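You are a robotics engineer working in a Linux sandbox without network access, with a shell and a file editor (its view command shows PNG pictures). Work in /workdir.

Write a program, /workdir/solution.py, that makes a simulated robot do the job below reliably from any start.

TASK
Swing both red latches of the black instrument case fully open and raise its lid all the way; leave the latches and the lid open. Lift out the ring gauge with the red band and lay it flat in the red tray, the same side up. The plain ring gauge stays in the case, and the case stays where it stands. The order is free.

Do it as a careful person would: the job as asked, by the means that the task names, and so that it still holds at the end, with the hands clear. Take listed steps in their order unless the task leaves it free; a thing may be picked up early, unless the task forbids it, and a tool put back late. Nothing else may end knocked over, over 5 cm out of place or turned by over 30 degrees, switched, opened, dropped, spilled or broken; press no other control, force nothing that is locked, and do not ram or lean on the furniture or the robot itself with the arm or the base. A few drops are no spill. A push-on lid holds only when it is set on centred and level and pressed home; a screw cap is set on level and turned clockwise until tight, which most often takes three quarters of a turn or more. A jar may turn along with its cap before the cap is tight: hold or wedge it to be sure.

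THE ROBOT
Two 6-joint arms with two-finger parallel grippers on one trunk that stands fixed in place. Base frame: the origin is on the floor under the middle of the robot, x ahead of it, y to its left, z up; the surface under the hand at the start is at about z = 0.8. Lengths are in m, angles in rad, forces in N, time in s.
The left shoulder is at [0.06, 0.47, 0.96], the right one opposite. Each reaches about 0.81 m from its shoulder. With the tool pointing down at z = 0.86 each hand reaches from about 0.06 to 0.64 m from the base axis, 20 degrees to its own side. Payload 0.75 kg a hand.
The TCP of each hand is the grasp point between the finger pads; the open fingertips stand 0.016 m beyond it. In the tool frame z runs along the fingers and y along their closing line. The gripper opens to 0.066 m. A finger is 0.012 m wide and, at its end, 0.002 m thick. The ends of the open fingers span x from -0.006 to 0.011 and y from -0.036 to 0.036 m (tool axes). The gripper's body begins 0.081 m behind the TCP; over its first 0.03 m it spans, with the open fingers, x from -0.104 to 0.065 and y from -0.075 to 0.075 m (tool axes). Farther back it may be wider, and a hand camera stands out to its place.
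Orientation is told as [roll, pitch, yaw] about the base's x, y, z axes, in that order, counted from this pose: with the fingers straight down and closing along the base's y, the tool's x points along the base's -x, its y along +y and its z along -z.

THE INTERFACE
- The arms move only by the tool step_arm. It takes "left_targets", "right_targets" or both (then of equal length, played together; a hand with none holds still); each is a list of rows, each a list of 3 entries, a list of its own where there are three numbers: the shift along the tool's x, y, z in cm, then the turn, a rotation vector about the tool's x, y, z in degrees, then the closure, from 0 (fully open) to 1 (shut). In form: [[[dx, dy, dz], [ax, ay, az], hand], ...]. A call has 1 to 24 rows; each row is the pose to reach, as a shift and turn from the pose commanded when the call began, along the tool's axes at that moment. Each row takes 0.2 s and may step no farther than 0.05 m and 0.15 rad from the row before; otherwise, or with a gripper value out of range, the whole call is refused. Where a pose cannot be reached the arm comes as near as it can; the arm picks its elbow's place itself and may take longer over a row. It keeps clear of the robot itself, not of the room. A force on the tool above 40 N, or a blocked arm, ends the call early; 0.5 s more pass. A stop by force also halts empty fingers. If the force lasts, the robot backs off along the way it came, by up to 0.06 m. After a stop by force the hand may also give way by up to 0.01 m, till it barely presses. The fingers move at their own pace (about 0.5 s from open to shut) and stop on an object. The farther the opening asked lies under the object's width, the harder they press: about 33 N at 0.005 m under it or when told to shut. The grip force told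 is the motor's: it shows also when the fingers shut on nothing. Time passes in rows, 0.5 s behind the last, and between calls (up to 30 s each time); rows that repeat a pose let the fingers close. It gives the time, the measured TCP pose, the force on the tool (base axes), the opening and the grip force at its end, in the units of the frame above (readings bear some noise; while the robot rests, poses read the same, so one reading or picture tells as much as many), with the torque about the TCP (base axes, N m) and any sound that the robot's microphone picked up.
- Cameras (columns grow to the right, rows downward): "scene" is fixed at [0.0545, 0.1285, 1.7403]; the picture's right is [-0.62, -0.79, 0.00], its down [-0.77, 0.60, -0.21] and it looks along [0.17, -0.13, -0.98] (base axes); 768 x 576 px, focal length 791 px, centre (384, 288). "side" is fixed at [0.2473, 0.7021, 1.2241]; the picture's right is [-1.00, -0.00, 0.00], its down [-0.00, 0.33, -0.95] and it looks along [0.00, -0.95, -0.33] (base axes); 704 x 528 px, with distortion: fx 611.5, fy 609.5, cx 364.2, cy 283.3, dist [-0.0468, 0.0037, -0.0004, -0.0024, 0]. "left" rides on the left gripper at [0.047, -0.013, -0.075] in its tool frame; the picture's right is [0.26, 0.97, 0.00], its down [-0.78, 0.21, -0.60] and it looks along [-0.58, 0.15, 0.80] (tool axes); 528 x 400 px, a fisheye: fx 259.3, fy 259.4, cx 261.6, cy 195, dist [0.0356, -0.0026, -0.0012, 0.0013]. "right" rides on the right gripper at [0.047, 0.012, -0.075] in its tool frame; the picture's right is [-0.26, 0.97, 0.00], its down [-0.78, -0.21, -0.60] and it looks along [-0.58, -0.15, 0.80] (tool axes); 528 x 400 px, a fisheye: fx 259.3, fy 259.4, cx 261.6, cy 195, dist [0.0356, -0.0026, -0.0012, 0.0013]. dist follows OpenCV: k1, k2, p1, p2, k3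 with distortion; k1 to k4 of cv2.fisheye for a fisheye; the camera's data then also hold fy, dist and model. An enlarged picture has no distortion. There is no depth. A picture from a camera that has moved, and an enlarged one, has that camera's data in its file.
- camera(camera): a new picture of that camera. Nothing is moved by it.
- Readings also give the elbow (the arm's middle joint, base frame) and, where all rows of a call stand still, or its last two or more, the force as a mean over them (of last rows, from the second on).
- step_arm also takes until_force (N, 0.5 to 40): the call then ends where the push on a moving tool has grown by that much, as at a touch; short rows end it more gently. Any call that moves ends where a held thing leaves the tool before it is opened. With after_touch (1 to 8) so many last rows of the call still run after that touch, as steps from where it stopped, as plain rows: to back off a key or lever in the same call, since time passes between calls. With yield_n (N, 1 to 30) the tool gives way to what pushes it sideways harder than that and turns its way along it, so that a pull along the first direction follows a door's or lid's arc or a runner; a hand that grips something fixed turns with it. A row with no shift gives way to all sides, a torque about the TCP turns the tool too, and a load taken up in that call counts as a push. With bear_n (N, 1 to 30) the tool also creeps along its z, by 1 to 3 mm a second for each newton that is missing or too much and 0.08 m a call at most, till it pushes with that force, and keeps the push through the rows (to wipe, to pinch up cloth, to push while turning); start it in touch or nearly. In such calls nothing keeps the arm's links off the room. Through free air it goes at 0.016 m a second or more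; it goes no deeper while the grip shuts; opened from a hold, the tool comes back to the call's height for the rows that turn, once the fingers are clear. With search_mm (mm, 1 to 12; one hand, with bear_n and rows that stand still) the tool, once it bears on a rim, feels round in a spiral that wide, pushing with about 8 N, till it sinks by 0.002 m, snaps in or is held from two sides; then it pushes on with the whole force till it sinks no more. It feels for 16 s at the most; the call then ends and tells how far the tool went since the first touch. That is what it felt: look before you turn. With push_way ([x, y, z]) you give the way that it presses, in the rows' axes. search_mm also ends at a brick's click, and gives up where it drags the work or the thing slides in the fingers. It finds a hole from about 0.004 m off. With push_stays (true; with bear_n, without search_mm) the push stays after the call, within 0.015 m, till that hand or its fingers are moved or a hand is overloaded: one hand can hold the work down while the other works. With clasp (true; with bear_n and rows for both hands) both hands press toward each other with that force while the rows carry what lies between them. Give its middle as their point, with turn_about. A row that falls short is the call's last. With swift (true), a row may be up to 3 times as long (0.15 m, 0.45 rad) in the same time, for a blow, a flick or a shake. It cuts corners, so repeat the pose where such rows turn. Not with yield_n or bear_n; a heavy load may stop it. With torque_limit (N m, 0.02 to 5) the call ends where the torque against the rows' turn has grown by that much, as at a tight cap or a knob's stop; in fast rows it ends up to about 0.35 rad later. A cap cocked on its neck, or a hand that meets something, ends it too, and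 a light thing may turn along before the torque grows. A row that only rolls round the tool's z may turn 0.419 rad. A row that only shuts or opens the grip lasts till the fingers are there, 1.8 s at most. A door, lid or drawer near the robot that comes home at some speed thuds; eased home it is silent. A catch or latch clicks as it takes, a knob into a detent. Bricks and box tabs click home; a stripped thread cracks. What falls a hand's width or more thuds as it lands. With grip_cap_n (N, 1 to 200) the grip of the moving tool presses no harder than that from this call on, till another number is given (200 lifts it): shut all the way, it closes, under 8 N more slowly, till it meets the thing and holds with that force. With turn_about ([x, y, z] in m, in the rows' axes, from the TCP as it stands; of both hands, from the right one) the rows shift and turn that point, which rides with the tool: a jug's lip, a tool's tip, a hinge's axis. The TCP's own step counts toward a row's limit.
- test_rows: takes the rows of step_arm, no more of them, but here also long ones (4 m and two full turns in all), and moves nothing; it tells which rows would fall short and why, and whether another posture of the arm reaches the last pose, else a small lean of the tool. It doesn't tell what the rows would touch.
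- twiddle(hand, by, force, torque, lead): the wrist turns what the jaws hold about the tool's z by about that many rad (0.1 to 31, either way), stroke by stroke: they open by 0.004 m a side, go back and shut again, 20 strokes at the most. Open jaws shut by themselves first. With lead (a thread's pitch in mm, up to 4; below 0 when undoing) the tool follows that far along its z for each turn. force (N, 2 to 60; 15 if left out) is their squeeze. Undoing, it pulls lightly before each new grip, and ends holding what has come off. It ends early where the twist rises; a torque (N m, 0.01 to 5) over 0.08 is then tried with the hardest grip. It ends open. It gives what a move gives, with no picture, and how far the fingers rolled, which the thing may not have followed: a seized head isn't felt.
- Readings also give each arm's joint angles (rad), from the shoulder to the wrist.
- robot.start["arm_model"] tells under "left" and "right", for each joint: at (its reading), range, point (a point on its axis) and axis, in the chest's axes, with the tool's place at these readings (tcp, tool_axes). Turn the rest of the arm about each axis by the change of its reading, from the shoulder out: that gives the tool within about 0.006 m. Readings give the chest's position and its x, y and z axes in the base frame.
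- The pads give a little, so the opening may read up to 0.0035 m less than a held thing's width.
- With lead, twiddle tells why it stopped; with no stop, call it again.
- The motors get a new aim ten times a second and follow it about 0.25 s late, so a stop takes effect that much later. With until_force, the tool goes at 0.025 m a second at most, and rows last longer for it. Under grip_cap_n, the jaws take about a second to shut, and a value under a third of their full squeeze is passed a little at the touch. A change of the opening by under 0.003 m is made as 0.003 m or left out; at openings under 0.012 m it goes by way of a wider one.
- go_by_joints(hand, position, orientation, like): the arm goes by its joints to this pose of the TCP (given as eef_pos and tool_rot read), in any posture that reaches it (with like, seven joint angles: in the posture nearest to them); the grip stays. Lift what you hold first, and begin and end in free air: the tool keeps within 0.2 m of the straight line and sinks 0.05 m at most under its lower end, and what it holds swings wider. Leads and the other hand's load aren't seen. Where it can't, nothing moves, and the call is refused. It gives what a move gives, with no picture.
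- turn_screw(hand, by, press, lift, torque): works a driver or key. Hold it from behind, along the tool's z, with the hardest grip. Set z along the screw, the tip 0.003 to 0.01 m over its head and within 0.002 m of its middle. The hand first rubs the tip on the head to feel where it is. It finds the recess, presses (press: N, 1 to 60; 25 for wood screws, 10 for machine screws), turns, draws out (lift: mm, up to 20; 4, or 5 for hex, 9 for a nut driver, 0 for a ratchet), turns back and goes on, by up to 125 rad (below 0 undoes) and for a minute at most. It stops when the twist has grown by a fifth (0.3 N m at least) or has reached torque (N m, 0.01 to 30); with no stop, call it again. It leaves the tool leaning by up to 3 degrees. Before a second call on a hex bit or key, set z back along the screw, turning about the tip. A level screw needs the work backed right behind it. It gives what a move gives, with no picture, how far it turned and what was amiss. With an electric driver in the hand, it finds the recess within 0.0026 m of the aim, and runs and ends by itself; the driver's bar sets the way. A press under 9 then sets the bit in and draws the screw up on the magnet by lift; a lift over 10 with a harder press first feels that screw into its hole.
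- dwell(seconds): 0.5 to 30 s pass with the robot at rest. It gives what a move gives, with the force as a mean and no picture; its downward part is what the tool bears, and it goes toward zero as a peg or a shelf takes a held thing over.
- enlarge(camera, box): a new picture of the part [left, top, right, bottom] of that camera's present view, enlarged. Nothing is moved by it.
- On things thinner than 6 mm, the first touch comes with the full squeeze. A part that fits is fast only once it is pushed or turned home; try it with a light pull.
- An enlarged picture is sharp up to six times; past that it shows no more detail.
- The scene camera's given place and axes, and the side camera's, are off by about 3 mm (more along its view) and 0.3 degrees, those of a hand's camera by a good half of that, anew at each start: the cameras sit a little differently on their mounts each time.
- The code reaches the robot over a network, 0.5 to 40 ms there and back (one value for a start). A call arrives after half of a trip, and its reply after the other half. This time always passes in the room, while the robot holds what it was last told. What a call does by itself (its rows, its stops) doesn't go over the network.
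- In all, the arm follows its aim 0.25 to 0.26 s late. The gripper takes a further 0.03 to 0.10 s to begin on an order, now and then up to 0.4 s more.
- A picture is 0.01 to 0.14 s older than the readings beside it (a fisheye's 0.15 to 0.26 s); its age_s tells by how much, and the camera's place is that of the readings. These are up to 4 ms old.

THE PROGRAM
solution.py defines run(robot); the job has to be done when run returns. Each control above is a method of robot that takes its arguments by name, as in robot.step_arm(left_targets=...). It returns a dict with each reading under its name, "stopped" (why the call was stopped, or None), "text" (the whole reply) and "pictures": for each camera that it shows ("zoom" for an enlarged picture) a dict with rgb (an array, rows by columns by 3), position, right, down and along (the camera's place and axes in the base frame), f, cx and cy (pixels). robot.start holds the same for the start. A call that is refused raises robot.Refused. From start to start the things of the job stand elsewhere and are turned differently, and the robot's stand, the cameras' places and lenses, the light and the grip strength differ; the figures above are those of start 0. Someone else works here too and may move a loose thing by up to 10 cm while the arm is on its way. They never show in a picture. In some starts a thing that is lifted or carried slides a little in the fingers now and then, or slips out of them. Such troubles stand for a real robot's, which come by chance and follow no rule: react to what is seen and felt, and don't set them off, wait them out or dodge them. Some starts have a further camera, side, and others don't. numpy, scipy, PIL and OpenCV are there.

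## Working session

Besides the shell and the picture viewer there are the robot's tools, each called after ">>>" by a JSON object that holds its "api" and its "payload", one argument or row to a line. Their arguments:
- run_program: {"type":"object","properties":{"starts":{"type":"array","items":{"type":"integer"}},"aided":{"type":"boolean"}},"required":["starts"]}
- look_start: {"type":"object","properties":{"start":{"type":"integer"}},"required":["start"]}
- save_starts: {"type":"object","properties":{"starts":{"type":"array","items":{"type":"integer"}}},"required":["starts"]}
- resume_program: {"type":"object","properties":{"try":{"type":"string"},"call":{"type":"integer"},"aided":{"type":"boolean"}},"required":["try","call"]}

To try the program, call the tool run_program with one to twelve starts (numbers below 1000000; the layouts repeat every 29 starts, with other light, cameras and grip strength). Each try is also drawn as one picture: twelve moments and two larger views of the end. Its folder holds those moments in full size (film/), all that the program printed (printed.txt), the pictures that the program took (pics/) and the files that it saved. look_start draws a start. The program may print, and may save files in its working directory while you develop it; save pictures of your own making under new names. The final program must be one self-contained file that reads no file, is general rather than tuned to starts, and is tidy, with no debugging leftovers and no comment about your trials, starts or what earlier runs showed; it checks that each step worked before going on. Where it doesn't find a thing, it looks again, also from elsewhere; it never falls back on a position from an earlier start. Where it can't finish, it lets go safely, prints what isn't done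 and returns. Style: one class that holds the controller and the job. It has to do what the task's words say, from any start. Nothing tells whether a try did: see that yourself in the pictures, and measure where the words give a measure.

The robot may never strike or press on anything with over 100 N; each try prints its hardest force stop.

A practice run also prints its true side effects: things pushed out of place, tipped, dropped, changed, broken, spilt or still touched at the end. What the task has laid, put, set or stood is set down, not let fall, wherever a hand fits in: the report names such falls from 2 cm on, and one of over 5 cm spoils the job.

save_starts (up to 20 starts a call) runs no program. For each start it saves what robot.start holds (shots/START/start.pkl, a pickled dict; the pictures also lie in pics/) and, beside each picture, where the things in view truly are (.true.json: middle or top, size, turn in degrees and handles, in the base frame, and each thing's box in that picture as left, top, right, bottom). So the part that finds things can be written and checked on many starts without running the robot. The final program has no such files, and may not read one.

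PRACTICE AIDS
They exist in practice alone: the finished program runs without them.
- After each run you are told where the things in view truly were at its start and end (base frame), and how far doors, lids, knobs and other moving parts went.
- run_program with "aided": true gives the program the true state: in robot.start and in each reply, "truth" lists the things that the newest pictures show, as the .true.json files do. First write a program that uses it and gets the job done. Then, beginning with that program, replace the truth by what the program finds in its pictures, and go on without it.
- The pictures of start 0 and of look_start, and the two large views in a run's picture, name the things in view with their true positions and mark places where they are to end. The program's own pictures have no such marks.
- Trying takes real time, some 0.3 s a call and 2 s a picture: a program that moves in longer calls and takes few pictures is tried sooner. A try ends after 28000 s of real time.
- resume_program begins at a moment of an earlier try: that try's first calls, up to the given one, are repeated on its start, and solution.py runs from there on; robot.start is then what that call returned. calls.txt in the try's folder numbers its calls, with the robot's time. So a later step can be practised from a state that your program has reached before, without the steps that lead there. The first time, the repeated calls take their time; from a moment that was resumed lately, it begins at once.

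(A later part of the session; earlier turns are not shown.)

```bash
cd /workdir && ls && cat dev/mk.sh && wc -l dev/job.py && sed -n 1,330p dev/job.py
```

```text
dev
pics
runs
shots
solution.py
start0
cd /workdir; cat dev/job.py ${1:+dev/$1.py} dev/harness.py > solution.py; python3 -c "import solution"
1105 dev/job.py
"""Open the instrument case and move the red-banded ring gauge into the red tray."""
import contextlib
import itertools

import cv2
import numpy as np
from scipy.ndimage import map_coordinates
from scipy.optimize import least_squares, minimize
from scipy.spatial.transform import Rotation

MM = 0.001
UP = np.array([0.0, 0.0, 1.0])
HANDS = ("left", "right")
SIDE = {"left": 1, "right": -1}

# The robot. Points on the fingers are given in the tool's axes.
JOINTS = [0, 1, 3, 4, 5, 6]
# How far each joint trails its order while it turns back or on; the shoulder more for each metre of reach.
JOINT_LAG = np.radians([[-0.15, -0.4, -0.7, -0.05, -0.2, -0.1], [0.15, 0.4, 0.15, 0.05, 0.1, 0.1]])
SHOULDER_LAG = np.radians([-3.5, -1.0])
JOINT_STIFFNESS = np.array([43, 265, 227, 11, 37, 10])
POINTING_DOWN = np.diag([-1.0, 1.0, -1.0])
ARM_REACH = 0.597
EASY_REACH = 0.52
BLOCKED = 0.018
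WRIST_TO_TCP = 0.2
OPENING = 0.066
NOSE = np.array([-1.6, 0, 16]) * MM
HEEL = np.array([7.7, 0, 16]) * MM
PAD = np.array([3, 0, 9]) * MM
FINGER_EDGES = np.array([[[14.07, 11.09, -10], [7.66, 4.19, 15.88]],
                         [[7.66, 0, 15.88], [-1.64, 0, 16.02]],
                         [[-1.64, 0, 16.02], [-10.46, 2.3, -10]]]) * MM

# The case. Its origin lies between the latch pivots; x points to the hinge, y to the left.
BENCH_Z = 0.8
PIVOT_Z = BENCH_Z + 0.019
WALL_Z = BENCH_Z + 0.036
LATCH_SPACING = 0.184
LATCH_OPEN = 80
KEEPER_WIDTH = 0.024
CASE_MIDDLE = np.array([94, 0, 0]) * MM
CASE_SIZE = np.array([180, 240]) * MM
HINGE = np.array([184, 0, 17]) * MM
LID_OPEN = 100

# The ring gauge, whose band runs round its middle, and the tray.
RING_RADIUS = 0.03
BAND_RADIUS = 0.0303
RING_WEIGHT = 3.5
BAND_Z = BENCH_Z + 0.014
CARRY_Z = WALL_Z + 0.021
FROM_BEHIND, FROM_ABOVE = (0.022, 0.012), (0.006, 0.018)
TRAY_SIZE = np.array([140, 110]) * MM
TRAY_RIM_Z = BENCH_Z + 0.025


class CaseJob:
    """Controller for the two arms and their cameras, and the job done with them."""

    def __init__(self, robot):
        self.robot = robot
        self.now = robot.start
        self.model = robot.start["arm_model"]
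        self.chest = np.array(robot.start["chest position"])
        self.sent = {hand: self.reading(hand) for hand in HANDS}
        self.aim_joints = {hand: self.joints(hand) for hand in HANDS}
        self.lag = {hand: JOINT_LAG.copy() for hand in HANDS}
        self.sense = {hand: np.ones(6, int) for hand in HANDS}
        self.closure = dict.fromkeys(HANDS, 0.0)
        self.load = dict.fromkeys(HANDS, 0.0)
        self.sideways = dict.fromkeys(HANDS, False)
        self.finger_views = {hand: [] for hand in HANDS}
        self.finger_votes = dict.fromkeys(HANDS, 0.0)
        self.camera_error = {hand: np.zeros(3) for hand in HANDS}
        # What the looks at the latches refine: both arms' joint offsets, and the case's x, y and yaw.
        self.estimate = np.zeros(15)
        self.spread = np.diag(np.r_[np.full(12, np.radians(1.5)), np.ones(3)] ** 2)
        self.case_origin = np.zeros(3)
        self.latch_shape = self.latch_parts()
        self.latch_angle = dict.fromkeys(HANDS, 0.0)
        self.latch_touched = dict.fromkeys(HANDS, False)
        self.tray = np.zeros(3)
        self.hand_shape = self.hand_points()
        self.undone = ["the left latch", "the right latch", "the lid", "the ring gauge"]

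    # ------------------------------------------------------------------ geometry

    @staticmethod
    def turn(axis, degrees):
        return Rotation.from_euler(axis, degrees, degrees=True).as_matrix()

    def tool(self, lean, yaw):
        """Tool axes with the fingers leaning forward from straight down, heading along yaw."""
        return self.turn("z", yaw) @ self.turn("y", -lean) @ POINTING_DOWN

    @property
    def case_yaw(self):
        return np.degrees(self.estimate[14])

    def case_axes(self, pitch=0.0):
        return self.turn("z", self.case_yaw) @ self.turn("y", pitch)

    def on_case(self, point):
        return self.case_origin + self.case_axes() @ point

    def pivot(self, side):
        return self.on_case([0, SIDE[side] * LATCH_SPACING / 2, 0])

    @staticmethod
    def other(hand):
        return HANDS[hand == "left"]

    def shoulder(self, hand):
        return self.chest + self.model[hand]["point"][1]

    def bearing(self, hand, point):
        """The heading from the shoulder to the point, in degrees."""
        return np.degrees(np.arctan2(*(point - self.shoulder(hand))[1::-1]))

    def stretch(self, hand, position, axes):
        """Distance from shoulder to wrist that a tool pose needs."""
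        return np.linalg.norm(position - WRIST_TO_TCP * axes[:, 2] - self.shoulder(hand))

    def nearer_hand(self, point):
        return min(HANDS, key=lambda hand: np.linalg.norm(point - self.shoulder(hand)))

    # ------------------------------------------------------------------ the arms

    def forward(self, hand, joints):
        """TCP, tool axes and Jacobian at these joint angles."""
        model = self.model[hand]
        frame, origin, ways, points = np.eye(3), self.chest, [], []
        for index, angle in zip(JOINTS, joints):
            axis, point = np.array(model["axis"][index]), np.array(model["point"][index])
            ways.append(frame @ axis)
            points.append(origin + frame @ point)
            frame = frame @ cv2.Rodrigues(axis / np.linalg.norm(axis) * (angle - model["at"][index]))[0]
            origin = points[-1] - frame @ point
        position = origin + frame @ model["tcp"]
        axes = Rotation.from_matrix(frame @ np.transpose(model["tool_axes"])).as_matrix()
        return position, axes, np.hstack([np.cross(ways, position - points), ways]).T

    def inverse(self, hand, position, axes, joints):
        """Joint angles near the given ones that bring the tool as near to the pose as can be."""
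        low, high = np.array(self.model[hand]["range"])[JOINTS].T
        for _ in range(12):
            here, frame, jacobian = self.forward(hand, joints)
            error = np.r_[position - here, Rotation.from_matrix(axes @ frame.T).as_rotvec()]
            if np.linalg.norm(error) < 2e-5:
                break
            step = np.linalg.solve(jacobian.T @ jacobian + 1e-4 * np.eye(6), jacobian.T @ error)
            joints = np.clip(joints + step / max(1, np.abs(step).max() / 0.2), low + 0.06, high - 0.06)
        return joints

    def offsets(self, hand):
        first = 6 * HANDS.index(hand)
        return self.estimate[first:first + 6]

    def reading(self, hand):
        axes = Rotation.from_euler("xyz", self.now[hand + "_tool_rot"]).as_matrix() @ POINTING_DOWN
        return np.array(self.now[hand + "_eef_pos"]), axes

    def joints(self, hand):
        return self.inverse(hand, *self.reading(hand), np.array(self.now[hand + "_joint angles"])[JOINTS])

    def pose(self, hand):
        """Where the tool is: its reading, corrected for the joint offsets."""
        return self.forward(hand, self.joints(hand) + self.offsets(hand))[:2]

    def aim(self, hand):
        """Where the tool is meant to be."""
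        return self.forward(hand, self.aim_joints[hand] + self.offsets(hand))[:2]

    def trailing(self, hand):
        return np.linalg.norm(self.aim(hand)[0] - self.pose(hand)[0])

    def width(self, hand):
        return self.now[hand + "_width"]

    @staticmethod
    def line(start, end, step, most_turn):
        """Evenly spaced poses after start, up to end."""
        spin = Rotation.from_matrix(end[1] @ start[1].T).as_rotvec()
        count = int(max(np.linalg.norm(end[0] - start[0]) / step, np.linalg.norm(spin) / most_turn)) + 1
        return [(start[0] + share * (end[0] - start[0]), Rotation.from_rotvec(share * spin).as_matrix() @ start[1])
                for share in np.arange(1, count + 1) / count]

    def command(self, hand):
        """The pose to order so that each joint, trailing by its friction and its load, rests at its aim."""
        joints, sense = self.aim_joints[hand], self.sense[hand]
        levers = self.forward(hand, joints)[2][2]
        lead = self.lag[hand][sense, range(6)] + self.load[hand] * levers / JOINT_STIFFNESS
        lead[1] += SHOULDER_LAG[sense[1]] * abs(levers[1])
        return self.forward(hand, joints + lead)[:2]

    def send(self, hand, commands):
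        """Order the poses one after another; false if the robot stopped or fell short on the way."""
        poses = [self.sent[hand]]
        for pose in commands:
            poses += self.line(poses[-1], pose, 0.048, 0.145)
        poses = poses[1:] + poses[-1:]
        for first in range(0, len(poses), 24):
            part = poses[first:first + 24]
            origin, frame = self.sent[hand]
            rows = [[(100 * frame.T @ (position - origin)).tolist(),
                     Rotation.from_matrix(frame.T @ axes).as_rotvec(degrees=True).tolist(),
                     self.closure[hand]] for position, axes in part]
            self.now = self.robot.step_arm(**{hand + "_targets": rows})
            self.sent[hand] = part[-1]
            if self.now["stopped"] or "out of reach" in self.now["text"]:
                self.resume(hand)
                return False
        return True

    def send_joints(self, hand, joints):
        """Order a pose outright, by its joint angles; false if the robot stopped on the way."""
        position, axes = self.forward(hand, joints)[:2]
        self.now = self.robot.go_by_joints(
            hand=hand, position=position.tolist(), like=np.insert(joints, 2, 0).tolist(),
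            orientation=Rotation.from_matrix(axes @ POINTING_DOWN).as_euler("xyz").tolist())
        self.sent[hand] = self.reading(hand) if self.now["stopped"] else (position, axes)
        self.aim_joints[hand] = self.joints(hand) if self.now["stopped"] else joints
        return not self.now["stopped"]

    def resume(self, hand):
        """After a stop, order the pose that the hand has, so that further rows count from a known one."""
        self.sent[hand] = self.reading(hand)
        self.aim_joints[hand] = self.joints(hand)
        self.lag[hand] = JOINT_LAG.copy()
        with contextlib.suppress(self.robot.Refused):
            self.send_joints(hand, self.joints(hand))

    def play(self, hand, poses):
        """Run the tool through the poses."""
        commands = []
        for position, axes in poses:
            before = self.aim_joints[hand]
            after = self.inverse(hand, position, axes, before + self.offsets(hand)) - self.offsets(hand)
            self.sense[hand] = np.where(abs(after - before) > 5e-4, after > before, self.sense[hand])
            self.aim_joints[hand] = after
            commands.append(self.command(hand))
        return self.send(hand, commands)

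    def move(self, hand, position, axes, step=0.025):
        """Go along a straight line, slowing down at its end; the tool's heading keeps pace with the waist."""
        poses = [self.aim(hand)] + self.line(self.aim(hand), (position, axes), step, 0.11)
        bearings = np.array([self.bearing(hand, place) for place, _ in poses])
        leads = bearings - np.linspace(bearings[0], bearings[-1], len(poses))
        poses = [(place, self.turn("z", lead) @ frame) for (place, frame), lead in zip(poses, leads)]
        return self.play(hand, poses[1:-1] + self.line(poses[-2], poses[-1], step / 2.5, 0.045))

    def shift(self, hand, offset, step=0.015):
        position, axes = self.aim(hand)
        return self.move(hand, position + offset, axes, step)

    def settle(self, hand, rounds, tolerance=0.9 * MM):
        """Learn how far each joint trails and close the gap to the aim; false if something is in the way."""
        for _ in range(rounds):
            if self.trailing(hand) < tolerance:
                break
            if self.trailing(hand) > BLOCKED:
                return False
            error = self.aim_joints[hand] - self.joints(hand)
            self.lag[hand][self.sense[hand], range(6)] += 0.8 * error
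            self.lag[hand] = np.clip(self.lag[hand], JOINT_LAG - 0.025, JOINT_LAG + 0.025)
            self.sense[hand] = np.where(abs(error) > 1e-3, error > 0, self.sense[hand])
            if not self.send(hand, [self.command(hand)]):
                return False
        return True

    def go(self, hand, position, axes, rounds=1, step=0.025):
        return self.move(hand, position, axes, step) and self.settle(hand, rounds)

    def swing(self, hand, centre, degrees, step=4):
        """Turn the hand rigidly about the line through centre along the case's y."""
        position, axes = self.aim(hand)
        count = int(abs(degrees) / step) + 1
        turns = [self.case_axes(degrees * k / count) @ self.case_axes().T for k in range(1, count + 1)]
        return self.play(hand, [(centre + turn @ (position - centre), turn @ axes) for turn in turns])

    def grip(self, hand, closure):
        self.closure[hand] = closure
        self.send(hand, [self.sent[hand]])
        return self.width(hand)

    def change_posture(self, hand, position, axes, sideways):
        """Go by the joints to a pose, with the wrist bent up to reach sideways or else bent down."""
        joints = np.r_[self.aim_joints[hand][:3], [-1, -0.7, 0.7] if sideways else [0, 1.5, 0]]
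        for _ in range(4):
            joints = self.inverse(hand, position, axes, joints)
        if not self.send_joints(hand, joints - self.offsets(hand)):
            raise RuntimeError(f"the {hand} arm was stopped on its way")
        self.sideways[hand] = sideways

    def sideways_stand(self, hand):
        """A pose in free air from which the hand can reach sideways with its wrist bent up."""
        return np.array([0.29, 0.14 * SIDE[hand], 1.0]), self.tool(75, -70 * SIDE[hand])

    def park(self, hand):
        """Draw the empty hand back over the gap in front of the bench, on its own side."""
        position, axes = self.aim(hand)
        rest = np.array([0.22, 0.42 * SIDE[hand], 1.1]), self.tool(10, -20 * SIDE[hand])
        if np.linalg.norm(position - rest[0]) < 0.04:
            return
        self.closure[hand] = 0.0
        if self.sideways[hand]:
            stand, axes = self.sideways_stand(hand)
            self.move(hand, np.r_[position[:2], 0.96], axes)
            self.move(hand, stand, axes, 0.035)
            self.change_posture(hand, *rest, False)
            return
        if position[2] < 0.95:
            self.move(hand, np.array([position[0] - 0.04, position[1], 0.97]), axes)
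        self.move(hand, *rest, 0.035)

    # ------------------------------------------------------------------ cameras

    @staticmethod
    def project(view, points):
        offsets = np.atleast_2d(points) - view["position"]
        x, y, z = offsets @ view["right"], offsets @ view["down"], offsets @ view["along"]
        if view.get("model") == "fisheye":
            radius = np.hypot(x, y) + 1e-12
            angle = np.arctan2(radius, z)
            scale = angle * np.polyval([*view["dist"][::-1], 1], angle ** 2) / radius
        else:
            scale = 1 / z
        return np.stack([view["cx"] + view["f"] * x * scale,
                         view["cy"] + view.get("fy", view["f"]) * y * scale], -1)
```

```bash
cd /workdir && sed -n 330,720p dev/job.py
```

```text
                         view["cy"] + view.get("fy", view["f"]) * y * scale], -1)

    @staticmethod
    def rays(view, pixels):
        flat = (np.atleast_2d(pixels) - [view["cx"], view["cy"]]) / [view["f"], view.get("fy", view["f"])]
        if view.get("model") == "fisheye":
            radius = np.linalg.norm(flat, axis=1) + 1e-12
            angle = radius
            for _ in range(8):
                angle = radius / np.polyval([*view["dist"][::-1], 1], angle ** 2)
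            local = np.c_[flat * (np.sin(angle) / radius)[:, None], np.cos(angle)]
        else:
            if "dist" in view:
                flat = cv2.undistortPoints(flat[:, None], np.eye(3), np.array(view["dist"]))[:, 0]
            local = np.c_[flat, np.ones(len(flat))]
        world = local @ np.array([view["right"], view["down"], view["along"]])
        return world / np.linalg.norm(world, axis=1, keepdims=True)

    def on_level(self, view, pixels, z):
        """Where the pixels' rays meet the level plane at height z."""
        rays = self.rays(view, pixels)
        return view["position"] + rays * ((z - view["position"][2]) / np.minimum(rays[:, 2:], -1e-3))

    def corrected(self, camera, picture):
        """The picture with the place and axes that its camera truly has."""
        view = dict(picture, position=np.array(picture["position"], float))
        if camera in HANDS:
            (read, read_axes), (position, axes) = self.reading(camera), self.pose(camera)
            view["position"] = position + axes @ (read_axes.T @ (view["position"] - read) - self.camera_error[camera])
            view.update({key: axes @ read_axes.T @ view[key] for key in ("right", "down", "along")})
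        return view

    def look(self, camera):
        picture = self.robot.camera(camera=camera)["pictures"][camera]
        if camera in HANDS and self.width(camera) > OPENING - 2 * MM and len(self.finger_views[camera]) < 10:
            self.calibrate(camera, picture)
        return self.corrected(camera, picture)

    def enlarge(self, camera, view, point, half):
        """An enlarged picture round the point, which the given view shows."""
        rows, columns = view["rgb"].shape[:2]
        u, v = np.clip(self.project(view, point)[0], half, [columns - half, rows - half]).astype(int).tolist()
        reply = self.robot.enlarge(camera=camera, box=[u - half, v - half, u + half, v + half])
        return self.corrected(camera, reply["pictures"]["zoom"])

    def calibrate(self, hand, picture):
        """Find how the hand's camera sits on its mount from the finger edges that it sees."""
        position, axes = self.reading(hand)
        points, along = [], []
        for side, (start, end) in itertools.product((-1, 1), FINGER_EDGES):
            for share in np.linspace(0.12, 0.9, 14 if abs(end[2] - start[2]) > 0.01 else 8):
                point = start + share * (end - start) + [0, self.width(hand) / 2, 0]
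                points.append(position + axes @ (point * [1, side, 1]))
                along.append(axes @ ((end - start) * [1, side, 1]))
        points = np.array(points)
        ways = (self.project(picture, points + 0.03 * np.array(along)) - self.project(picture, points)) @ [1, 1j]
        slopes = np.gradient(cv2.GaussianBlur(picture["rgb"].mean(2, dtype=np.float32), (0, 0), 0.8))

        def score(errors):
            moved = points + (np.atleast_2d(errors) * MM @ axes.T)[:, None]
            where = self.project(picture, moved.reshape(-1, 3)).T[::-1]
            down, right = (map_coordinates(slope, where, order=1).reshape(-1, len(points)) for slope in slopes)
            slope = (right + 1j * down) * abs(ways) / ways
            return np.log1p(np.maximum(abs(slope.imag) - 2 * abs(slope.real), 0) / 2).mean(1)

        grid = np.array(list(itertools.product(range(-7, 8), repeat=3)), float)
        self.finger_views[hand].append(score)
        self.finger_votes[hand] = self.finger_votes[hand] + score(grid)
        best = grid[np.argmax(self.finger_votes[hand])]
        fit = minimize(lambda error: -sum(view(error)[0] for view in self.finger_views[hand]), best,
                       method="Nelder-Mead",
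                       options=dict(xatol=0.03, fatol=1e-3, initial_simplex=best + 0.6 * np.eye(4, 3)))
        self.camera_error[hand] = fit.x * MM

    def lookouts(self):
        """Pictures of the bench from one place after another, with the arms out of the way."""
        for hand in HANDS:
            self.park(hand)
        yield self.look("scene")
        for y, hand in itertools.product((0.2, 0.0), HANDS):
            self.move(hand, np.array([0.22, y * SIDE[hand], 1.03]), self.tool(0, 0))
            view = self.look(hand)
            self.park(hand)
            yield view

    @staticmethod
    def redness(view):
        image = cv2.GaussianBlur(view["rgb"].astype(np.float32), (0, 0), 0.7)
        excess = image[..., 0] - image[..., 1:].max(2)
        return excess, (excess > 35) & (excess > 0.3 * image[..., 0])

    def red_patches(self, view, least):
        """Outlines of the red patches with at least so many pixels."""
        excess, mask = self.redness(view)
        _, labels, stats, _ = cv2.connectedComponentsWithStats(mask.astype(np.uint8))
        outlines = []
        for label in np.flatnonzero(stats[1:, 4] >= least) + 1:
            x, y, wide, high, _ = stats[label]
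            corner = np.maximum([x - 4, y - 4], 0)
            window = np.s_[corner[1]:y + high + 4, corner[0]:x + wide + 4]
            patch = labels[window] == label
            values = excess[window] / np.percentile(excess[window][patch], 70)
            fine = cv2.resize(values * cv2.dilate(patch.astype(np.uint8), np.ones((5, 5))), None, fx=4, fy=4) > 0.52
            contours, _ = cv2.findContours(fine.astype(np.uint8), cv2.RETR_EXTERNAL, cv2.CHAIN_APPROX_SIMPLE)
            areas = np.array([cv2.contourArea(contour) for contour in contours])
            outline = np.vstack(list(itertools.compress(contours, areas >= 0.12 * areas.max())))
            outlines.append((outline[:, 0] + 0.5) / 4 - 0.5 + corner)
        return outlines

    # ------------------------------------------------------------------ the case

    @staticmethod
    def latch_parts():
        """Points that span the plate, the hook and the pin of a shut latch, from its pivot."""
        ball = np.array([way for way in itertools.product((-1, 0, 1), repeat=3) if any(way)], float)
        ball /= np.linalg.norm(ball, axis=1, keepdims=True)
        plate = np.array(list(itertools.product((-6.2, -4.6), (-12.3, 12.3), (-2.35, 33.1))))
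        hook = list(itertools.product((-6.2, 4), (-14, 14), (27.4, 34.85)))
        pin = [(3.4 * np.cos(angle), y, 3.4 * np.sin(angle))
               for angle in np.arange(12) * np.pi / 6 for y in (-13.9, 13.9)]
        return [np.reshape(part, (-1, 3)) * MM for part in (plate[:, None] + 1.7 * ball, hook, pin)]

    def latch_middle(self, side):
        """The middle of a latch as it now stands, from its pivot."""
        return self.case_axes(-self.latch_angle[side]) @ np.array([-3, 0, 18]) * MM

    def latch_pair(self, view):
        """The case's x, y and yaw from two latch-sized red patches that stand as its latches do."""
        spots = []
        for outline in self.red_patches(view, 25):
            spot = {}
            for side in HANDS:
                middle = self.latch_middle(side)
                flat = self.on_level(view, outline, PIVOT_Z + middle[2])
                spot[side] = (flat.min(0) + flat.max(0)) / 2 - middle
            if 0.018 < np.ptp(flat, axis=0).max() < 0.08:
                spots.append(spot)
        best, least = None, 16
        for left, right in itertools.permutations(spots, 2):
            span = left["left"] - right["right"]
            yaw = np.arctan2(-span[0], span[1])
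            cost = ((np.linalg.norm(span) - LATCH_SPACING) / 0.005) ** 2 + (yaw / 0.19) ** 2
            if cost < least:
                best, least = np.r_[(left["left"] + right["right"])[:2] / 2, yaw], cost
        return best

    def find_case(self):
        for view in self.lookouts():
            found = self.latch_pair(view)
            if found is not None:
                self.estimate[12:] = found
                self.spread[12:], self.spread[:, 12:] = 0, 0
                self.doubt_case(*((0.03, 4) if view.get("model") == "fisheye" else (0.008, 0.8)))
                self.case_origin = np.r_[found[:2], PIVOT_Z]
                return
        raise RuntimeError("the case was not found")

    def doubt_case(self, distance, degrees):
        """Allow for the case having shifted and turned by about so much."""
        self.spread[12:, 12:] += np.diag([distance, distance, np.radians(degrees)]) ** 2

    def latch_pixels(self, view, side, guess, points):
        """Where latch points show, for a guess of its shift (mm) and its roll, opening angle and yaw."""
        axes = self.case_axes() @ self.turn("yxz", [-guess[4], guess[3], guess[5]])
        return self.project(view, points @ axes.T + self.pivot(side) + guess[:3] * MM)

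    def latch_outline(self, view, side, guess):
        """The latch's shadow in the view, latch points along its outline, and the outline's normals there."""
        shadow, points, normals = np.zeros(view["rgb"].shape[:2], np.uint8), [], []
        for part in self.latch_shape:
            pixels = self.latch_pixels(view, side, guess, part)
            hull = cv2.convexHull(pixels.astype(np.float32), returnPoints=False)[:, 0]
            cv2.fillConvexPoly(shadow, np.round(pixels[hull]).astype(np.int32), 1)
            for first, second in zip(hull, np.roll(hull, -1)):
                way = pixels[second] - pixels[first]
                count = min(round(np.linalg.norm(way) / 6), 60)
                points += [part[first] + (k + 0.5) / count * (part[second] - part[first]) for k in range(count)]
                normals += [way[::-1] * [1, -1] / np.linalg.norm(way)] * count
        points, normals = np.array(points), np.array(normals)
        outside = self.latch_pixels(view, side, guess, points) + 2.5 * normals
        on_bracket = (abs(points) < [0.0035, 0.0095, 0.0035]).all(1)
        free = (map_coordinates(shadow, outside.T[::-1], order=0) == 0) & ~on_bracket
        return shadow, points[free], normals[free]

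    def match_latch(self, view, side, excess, angle):
        """How well a latch opened by this angle covers something red, and a guess of its place there."""
        guess = np.array([0, 0, 0, 0, angle, 0.0])
        shadow = self.latch_outline(view, side, guess)[0][::4, ::4].astype(np.float32)
        stencil = 2 * shadow - cv2.dilate(shadow, np.ones((9, 9)))
        glare = view["rgb"][::4, ::4, 0] > 240
        evidence = np.clip(excess[::4, ::4] / 50 - 0.5, np.where(glare, 0.1, -0.5), 0.5).astype(np.float32)
        scores = cv2.matchTemplate(np.pad(evidence, 60), stencil, cv2.TM_CCORR)
        _, score, _, place = cv2.minMaxLoc(scores)
        middle = self.pivot(side) + self.latch_middle(side)
        ray = self.rays(view, self.project(view, middle) + 4 * (np.array(place) - 60))[0]
        guess[:3] = (view["position"] + ray * np.linalg.norm(middle - view["position"]) - middle) / MM
        return score, guess

    def snap_latch(self, view, side, excess, guess):
        """Draw the latch's outline onto the edges of the red; gives the share that lies on one, and the fit."""
        bright = cv2.GaussianBlur(view["rgb"][..., 0].astype(np.float32), (0, 0), 0.7)
        for reach in (30, 22, 16, 12, 8, 5, 4):
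            _, points, normals = self.latch_outline(view, side, guess)
            steps = np.arange(-reach, reach + 0.1, 0.5)
            probes = self.latch_pixels(view, side, guess, points)[:, None] + steps[:, None] * normals[:, None]

            def sample(image, outward):
                return map_coordinates(image, (probes + outward * normals[:, None]).T[::-1], order=1, mode="nearest").T

            fall = np.maximum(1.5 * (sample(excess, -1.5) - sample(excess, 1.5)),
                              (sample(bright, -1.5) - sample(bright, 1.5)) * (sample(bright, -5) > 215))
            fall *= 1 - 0.8 * np.tanh(np.maximum(sample(excess, 5), 0) / 50)
            best = np.arange(len(points)), np.argmax(fall * (1 - 0.4 * (steps / reach) ** 2), axis=1)
            edge = fall[best] > 15

            def residuals(x):
                misses = np.sum((self.latch_pixels(view, side, x, points) - probes[best]) * normals, axis=1)
                return np.r_[misses[edge] / (0.5 + reach / 8), x[:3] / 25, x[[3, 5]] / 4, (x[4] - guess[4]) / 20]

            guess = least_squares(residuals, guess, loss="cauchy", max_nfev=12).x
        return np.sum(abs(residuals(guess)[:-6]) < 1.5) / max(len(points), 60), guess

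    def fit_latch(self, view, side):
        """Pivot, and roll, opening angle and yaw in the case's axes, of the latch in a close view."""
        excess, _ = self.redness(view)
        angles = range(0, LATCH_OPEN + 1, 10) if self.latch_touched[side] else (-4, 0, 4)
        matches = [self.match_latch(view, side, excess, angle) for angle in angles]
        best, most = None, 0.65
        for _, guess in sorted(matches, key=lambda match: -match[0]):
            share, fit = self.snap_latch(view, side, excess, guess)
            if share > most and (abs(fit[:5] - [0, 0, 0, 0, LATCH_OPEN / 2]) < [45, 45, 19, 9, 50]).all():
                best, most = (self.pivot(side) + fit[:3] * MM, fit[3:]), share
            if most > 0.93:
                break
        self.last = most
        return best

    def sight_latch(self, hand, side):
        """Measure a latch with the hand's camera, and refine the case's place and the joint offsets."""
        view = self.enlarge(hand, self.look(hand), self.pivot(side) + self.latch_middle(side), 80)
        found = self.fit_latch(view, side)
        if found is None:
            return False
        pivot, (roll, angle, yaw) = found
        position, _, jacobian = self.forward(hand, self.joints(hand) + self.offsets(hand))
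        sway = np.vstack([jacobian[:3] + np.cross(jacobian[3:].T, pivot - position).T,
                          self.case_axes().T @ jacobian[3:]])
        arm = self.pivot(side) - self.case_origin
        columns = 6 * HANDS.index(hand) + np.arange(6)
        effect = np.zeros((6, 15))
        effect[:, columns] = -sway
        effect[:2, 12:14], effect[:3, 14], effect[5, 14] = np.eye(2), np.cross(UP, arm), 1
        surprise = np.r_[pivot - arm - [*self.estimate[12:14], PIVOT_Z], np.radians([roll, -angle, yaw])]
        noise = np.diag(np.r_[np.array([0.8, 0.8, 1.2]) * MM,
                              np.radians([0.7, 1000 if self.latch_touched[side] else 1, 0.9])] ** 2)
        if surprise @ np.linalg.solve(effect @ self.spread @ effect.T + noise, surprise) > 35:
            self.doubt_case(0.03, 8)
        gain = self.spread @ effect.T @ np.linalg.inv(effect @ self.spread @ effect.T + noise)
        change = gain @ surprise
        self.estimate = self.estimate + change
        self.spread = self.spread - gain @ effect @ self.spread
        moved = sway @ change[columns]
        self.case_origin = self.case_origin + pivot + moved[:3] - self.pivot(side)
        self.latch_angle[side] = angle - np.degrees(moved[4]) if self.latch_touched[side] else 0.0
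        return True

    def beside(self, side, spot, point=NOSE, twist=0):
        """A pose of that side's hand, reaching along the case's front from its end.

        It brings a point of the finger next to the case to a spot given in mm from the latch's
        pivot, with y toward the case's end; twist rolls the finger's upper edge off the case.
        """
        sign = SIDE[side]
        axes = self.tool(55, self.case_yaw - 70 * sign) @ self.turn("z", sign * twist)
        finger = point + [0, sign * OPENING * (1 - self.closure[side]) / 2, 0]
        return self.pivot(side) + self.case_axes() @ (np.multiply(spot, [1, sign, 1]) * MM) - axes @ finger, axes

    def watch_latch(self, side):
        """Bring that side's hand beside the latch and measure it from above and from its own level."""
        self.closure[side] = 0.0
        if not self.sideways[side]:
            self.park(self.other(side))
            self.park(side)
            stand, axes = self.sideways_stand(side)
            self.change_posture(side, stand, axes, True)
            self.look(side)
            self.move(side, self.beside(side, [0, 45, 130])[0], axes, 0.035)
        self.go(side, *self.beside(side, [0, 45, 60]), 0)
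        return self.sight_latch(side, side)

    def pry_latch(self, side, height):
        """Slide a fingertip into the slot behind the latch and twist it there, as one would a coin."""
        if not (self.go(side, *self.beside(side, [-2, 36, height]), 1, 0.015) and self.sight_latch(side, side)):
            return
        self.closure[side] = 0.72
        if self.go(side, *self.beside(side, [0, 23, height]), 3, 0.01):
            self.latch_touched[side] = True
            slide = [self.beside(side, [1, y, height]) for y in np.linspace(20, 6, 6)]
            twist = [self.beside(side, [min(angle / 8 - 0.8, 3.5), 11, height - 7.6], HEEL, angle)
                     for angle in range(0, 55, 4)]
            if self.play(side, slide):
                self.play(side, twist)
            self.doubt_case(0.002, 0.7)
        self.move(side, *self.beside(side, [-2, 36, height + 10]), 0.01)

    def sweep_latch(self, side):
        """Take the loose latch down to its stop with a fingertip on its inner face."""
        self.closure[side] = 0.4
        if self.go(side, *self.beside(side, [-2, 28, 16]), 2, 0.015):
            self.play(side, [self.beside(side, spot) for spot in (
                [-2, 20, 16], [-2, 13, 15], [-2, 7, 15], [-2, 6, 15], [-5, 6, 14], [-8, 6, 13], [-11, 6, 12],
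                [-14, 6, 11], [-16, 6, 9], [-18, 5, 7], [-19, 4, 4], [-19, 3, 1])])
            self.doubt_case(0.002, 0.7)
        self.shift(side, self.case_axes() @ [0, 0.026 * SIDE[side], 0.016], 0.012)

    def open_latch(self, side):
        heights = itertools.cycle((15, 17, 13))
        swept = False
        for _ in range(9):
            if not self.watch_latch(side):
                self.find_case()
            elif self.latch_angle[side] < 7:
                self.pry_latch(side, next(heights))
            elif self.latch_angle[side] < LATCH_OPEN - 2.5 or not swept:
                self.sweep_latch(side)
                swept = True
            else:
                self.undone.remove(f"the {side} latch")
                return
        if self.latch_angle[side] < LATCH_OPEN / 2:
            raise RuntimeError(f"the {side} latch does not open")

    # ------------------------------------------------------------------ the lid

    def before_latch(self, hand, spot, lean):
        """A pose facing the case, with the fingertips at a spot given in mm from that hand's latch pivot."""
        axes = self.tool(lean, self.case_yaw)
        return self.pivot(hand) + self.case_axes() @ spot * MM - axes @ NOSE, axes

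    def hover_latch(self, hand, spot, lean, closure=0.0):
        self.closure[hand] = closure
        self.go(hand, *self.before_latch(hand, spot, lean))
        return self.sight_latch(hand, hand)

    def pinch_keeper(self, hand):
        """Close the fingers on both sides of the keeper, the lid's lug behind that hand's latch."""
        if not (self.hover_latch(hand, [-15, 0, 65], 10) and self.hover_latch(hand, [-15, 0, 65], 45)
                and self.hover_latch(hand, [-5, 0, 37], 45, 0.25)):
            return False
        reached = self.go(hand, *self.before_latch(hand, [3.5, 0, 23], 45), 3, 0.015)
        self.doubt_case(0.004, 1.5)
        return reached and abs(self.grip(hand, 1.0) - KEEPER_WIDTH) < 4 * MM

    def lift_lid(self, hand):
        """Lift the lid part of the way by its keeper; its hinge then holds it."""
        held = (self.pinch_keeper(hand)
                and self.swing(hand, self.on_case(HINGE), 38, 3)
                and self.width(hand) > KEEPER_WIDTH - 4 * MM)
        self.grip(hand, 0.0)
        self.shift(hand, self.case_axes() @ [-0.05, 0, 0.01])
        return held

    def lid_angle(self, point):
        """How far the lid is open if its inner face passes through the point."""
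        local = self.case_axes().T @ (point - self.on_case(HINGE))
        return np.degrees(np.arctan2(local[2], -local[0]))

    def push_lid(self, hand, start, end):
        """Push the lid on from inside with the shut fingertips, and tell where these got to."""
        hinge = self.on_case(HINGE + [0, SIDE[hand] * 0.055, 0])
        axes = self.tool(72, self.case_yaw)

        def spot(angle, radius=0.16, gap=0.0):
            return hinge + self.case_axes(angle) @ [-radius, 0, -gap] - axes @ NOSE, axes

        self.closure[hand] = 0.97
        if start < 60:
            self.go(hand, *spot(start, 0.215, 0.025))
            self.move(hand, *spot(start, 0.16, 0.025), 0.015)
        else:
            self.go(hand, *spot(start, 0.16, 0.025))
        self.play(hand, [spot(angle) for angle in (*np.arange(start - 5, end - 7, 3), *np.linspace(end - 6, end, 7))])
        position, axes = self.pose(hand)
        self.shift(hand, self.case_axes() @ [-0.06, 0, 0], 0.025)
        return position + axes @ NOSE

    def raise_lid(self):
        """Open the lid in stages, measuring the case after each: a lid that meets something shifts it."""
        hand = self.nearer_hand(self.case_origin)
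        self.park(self.other(hand))
        self.park(hand)
```

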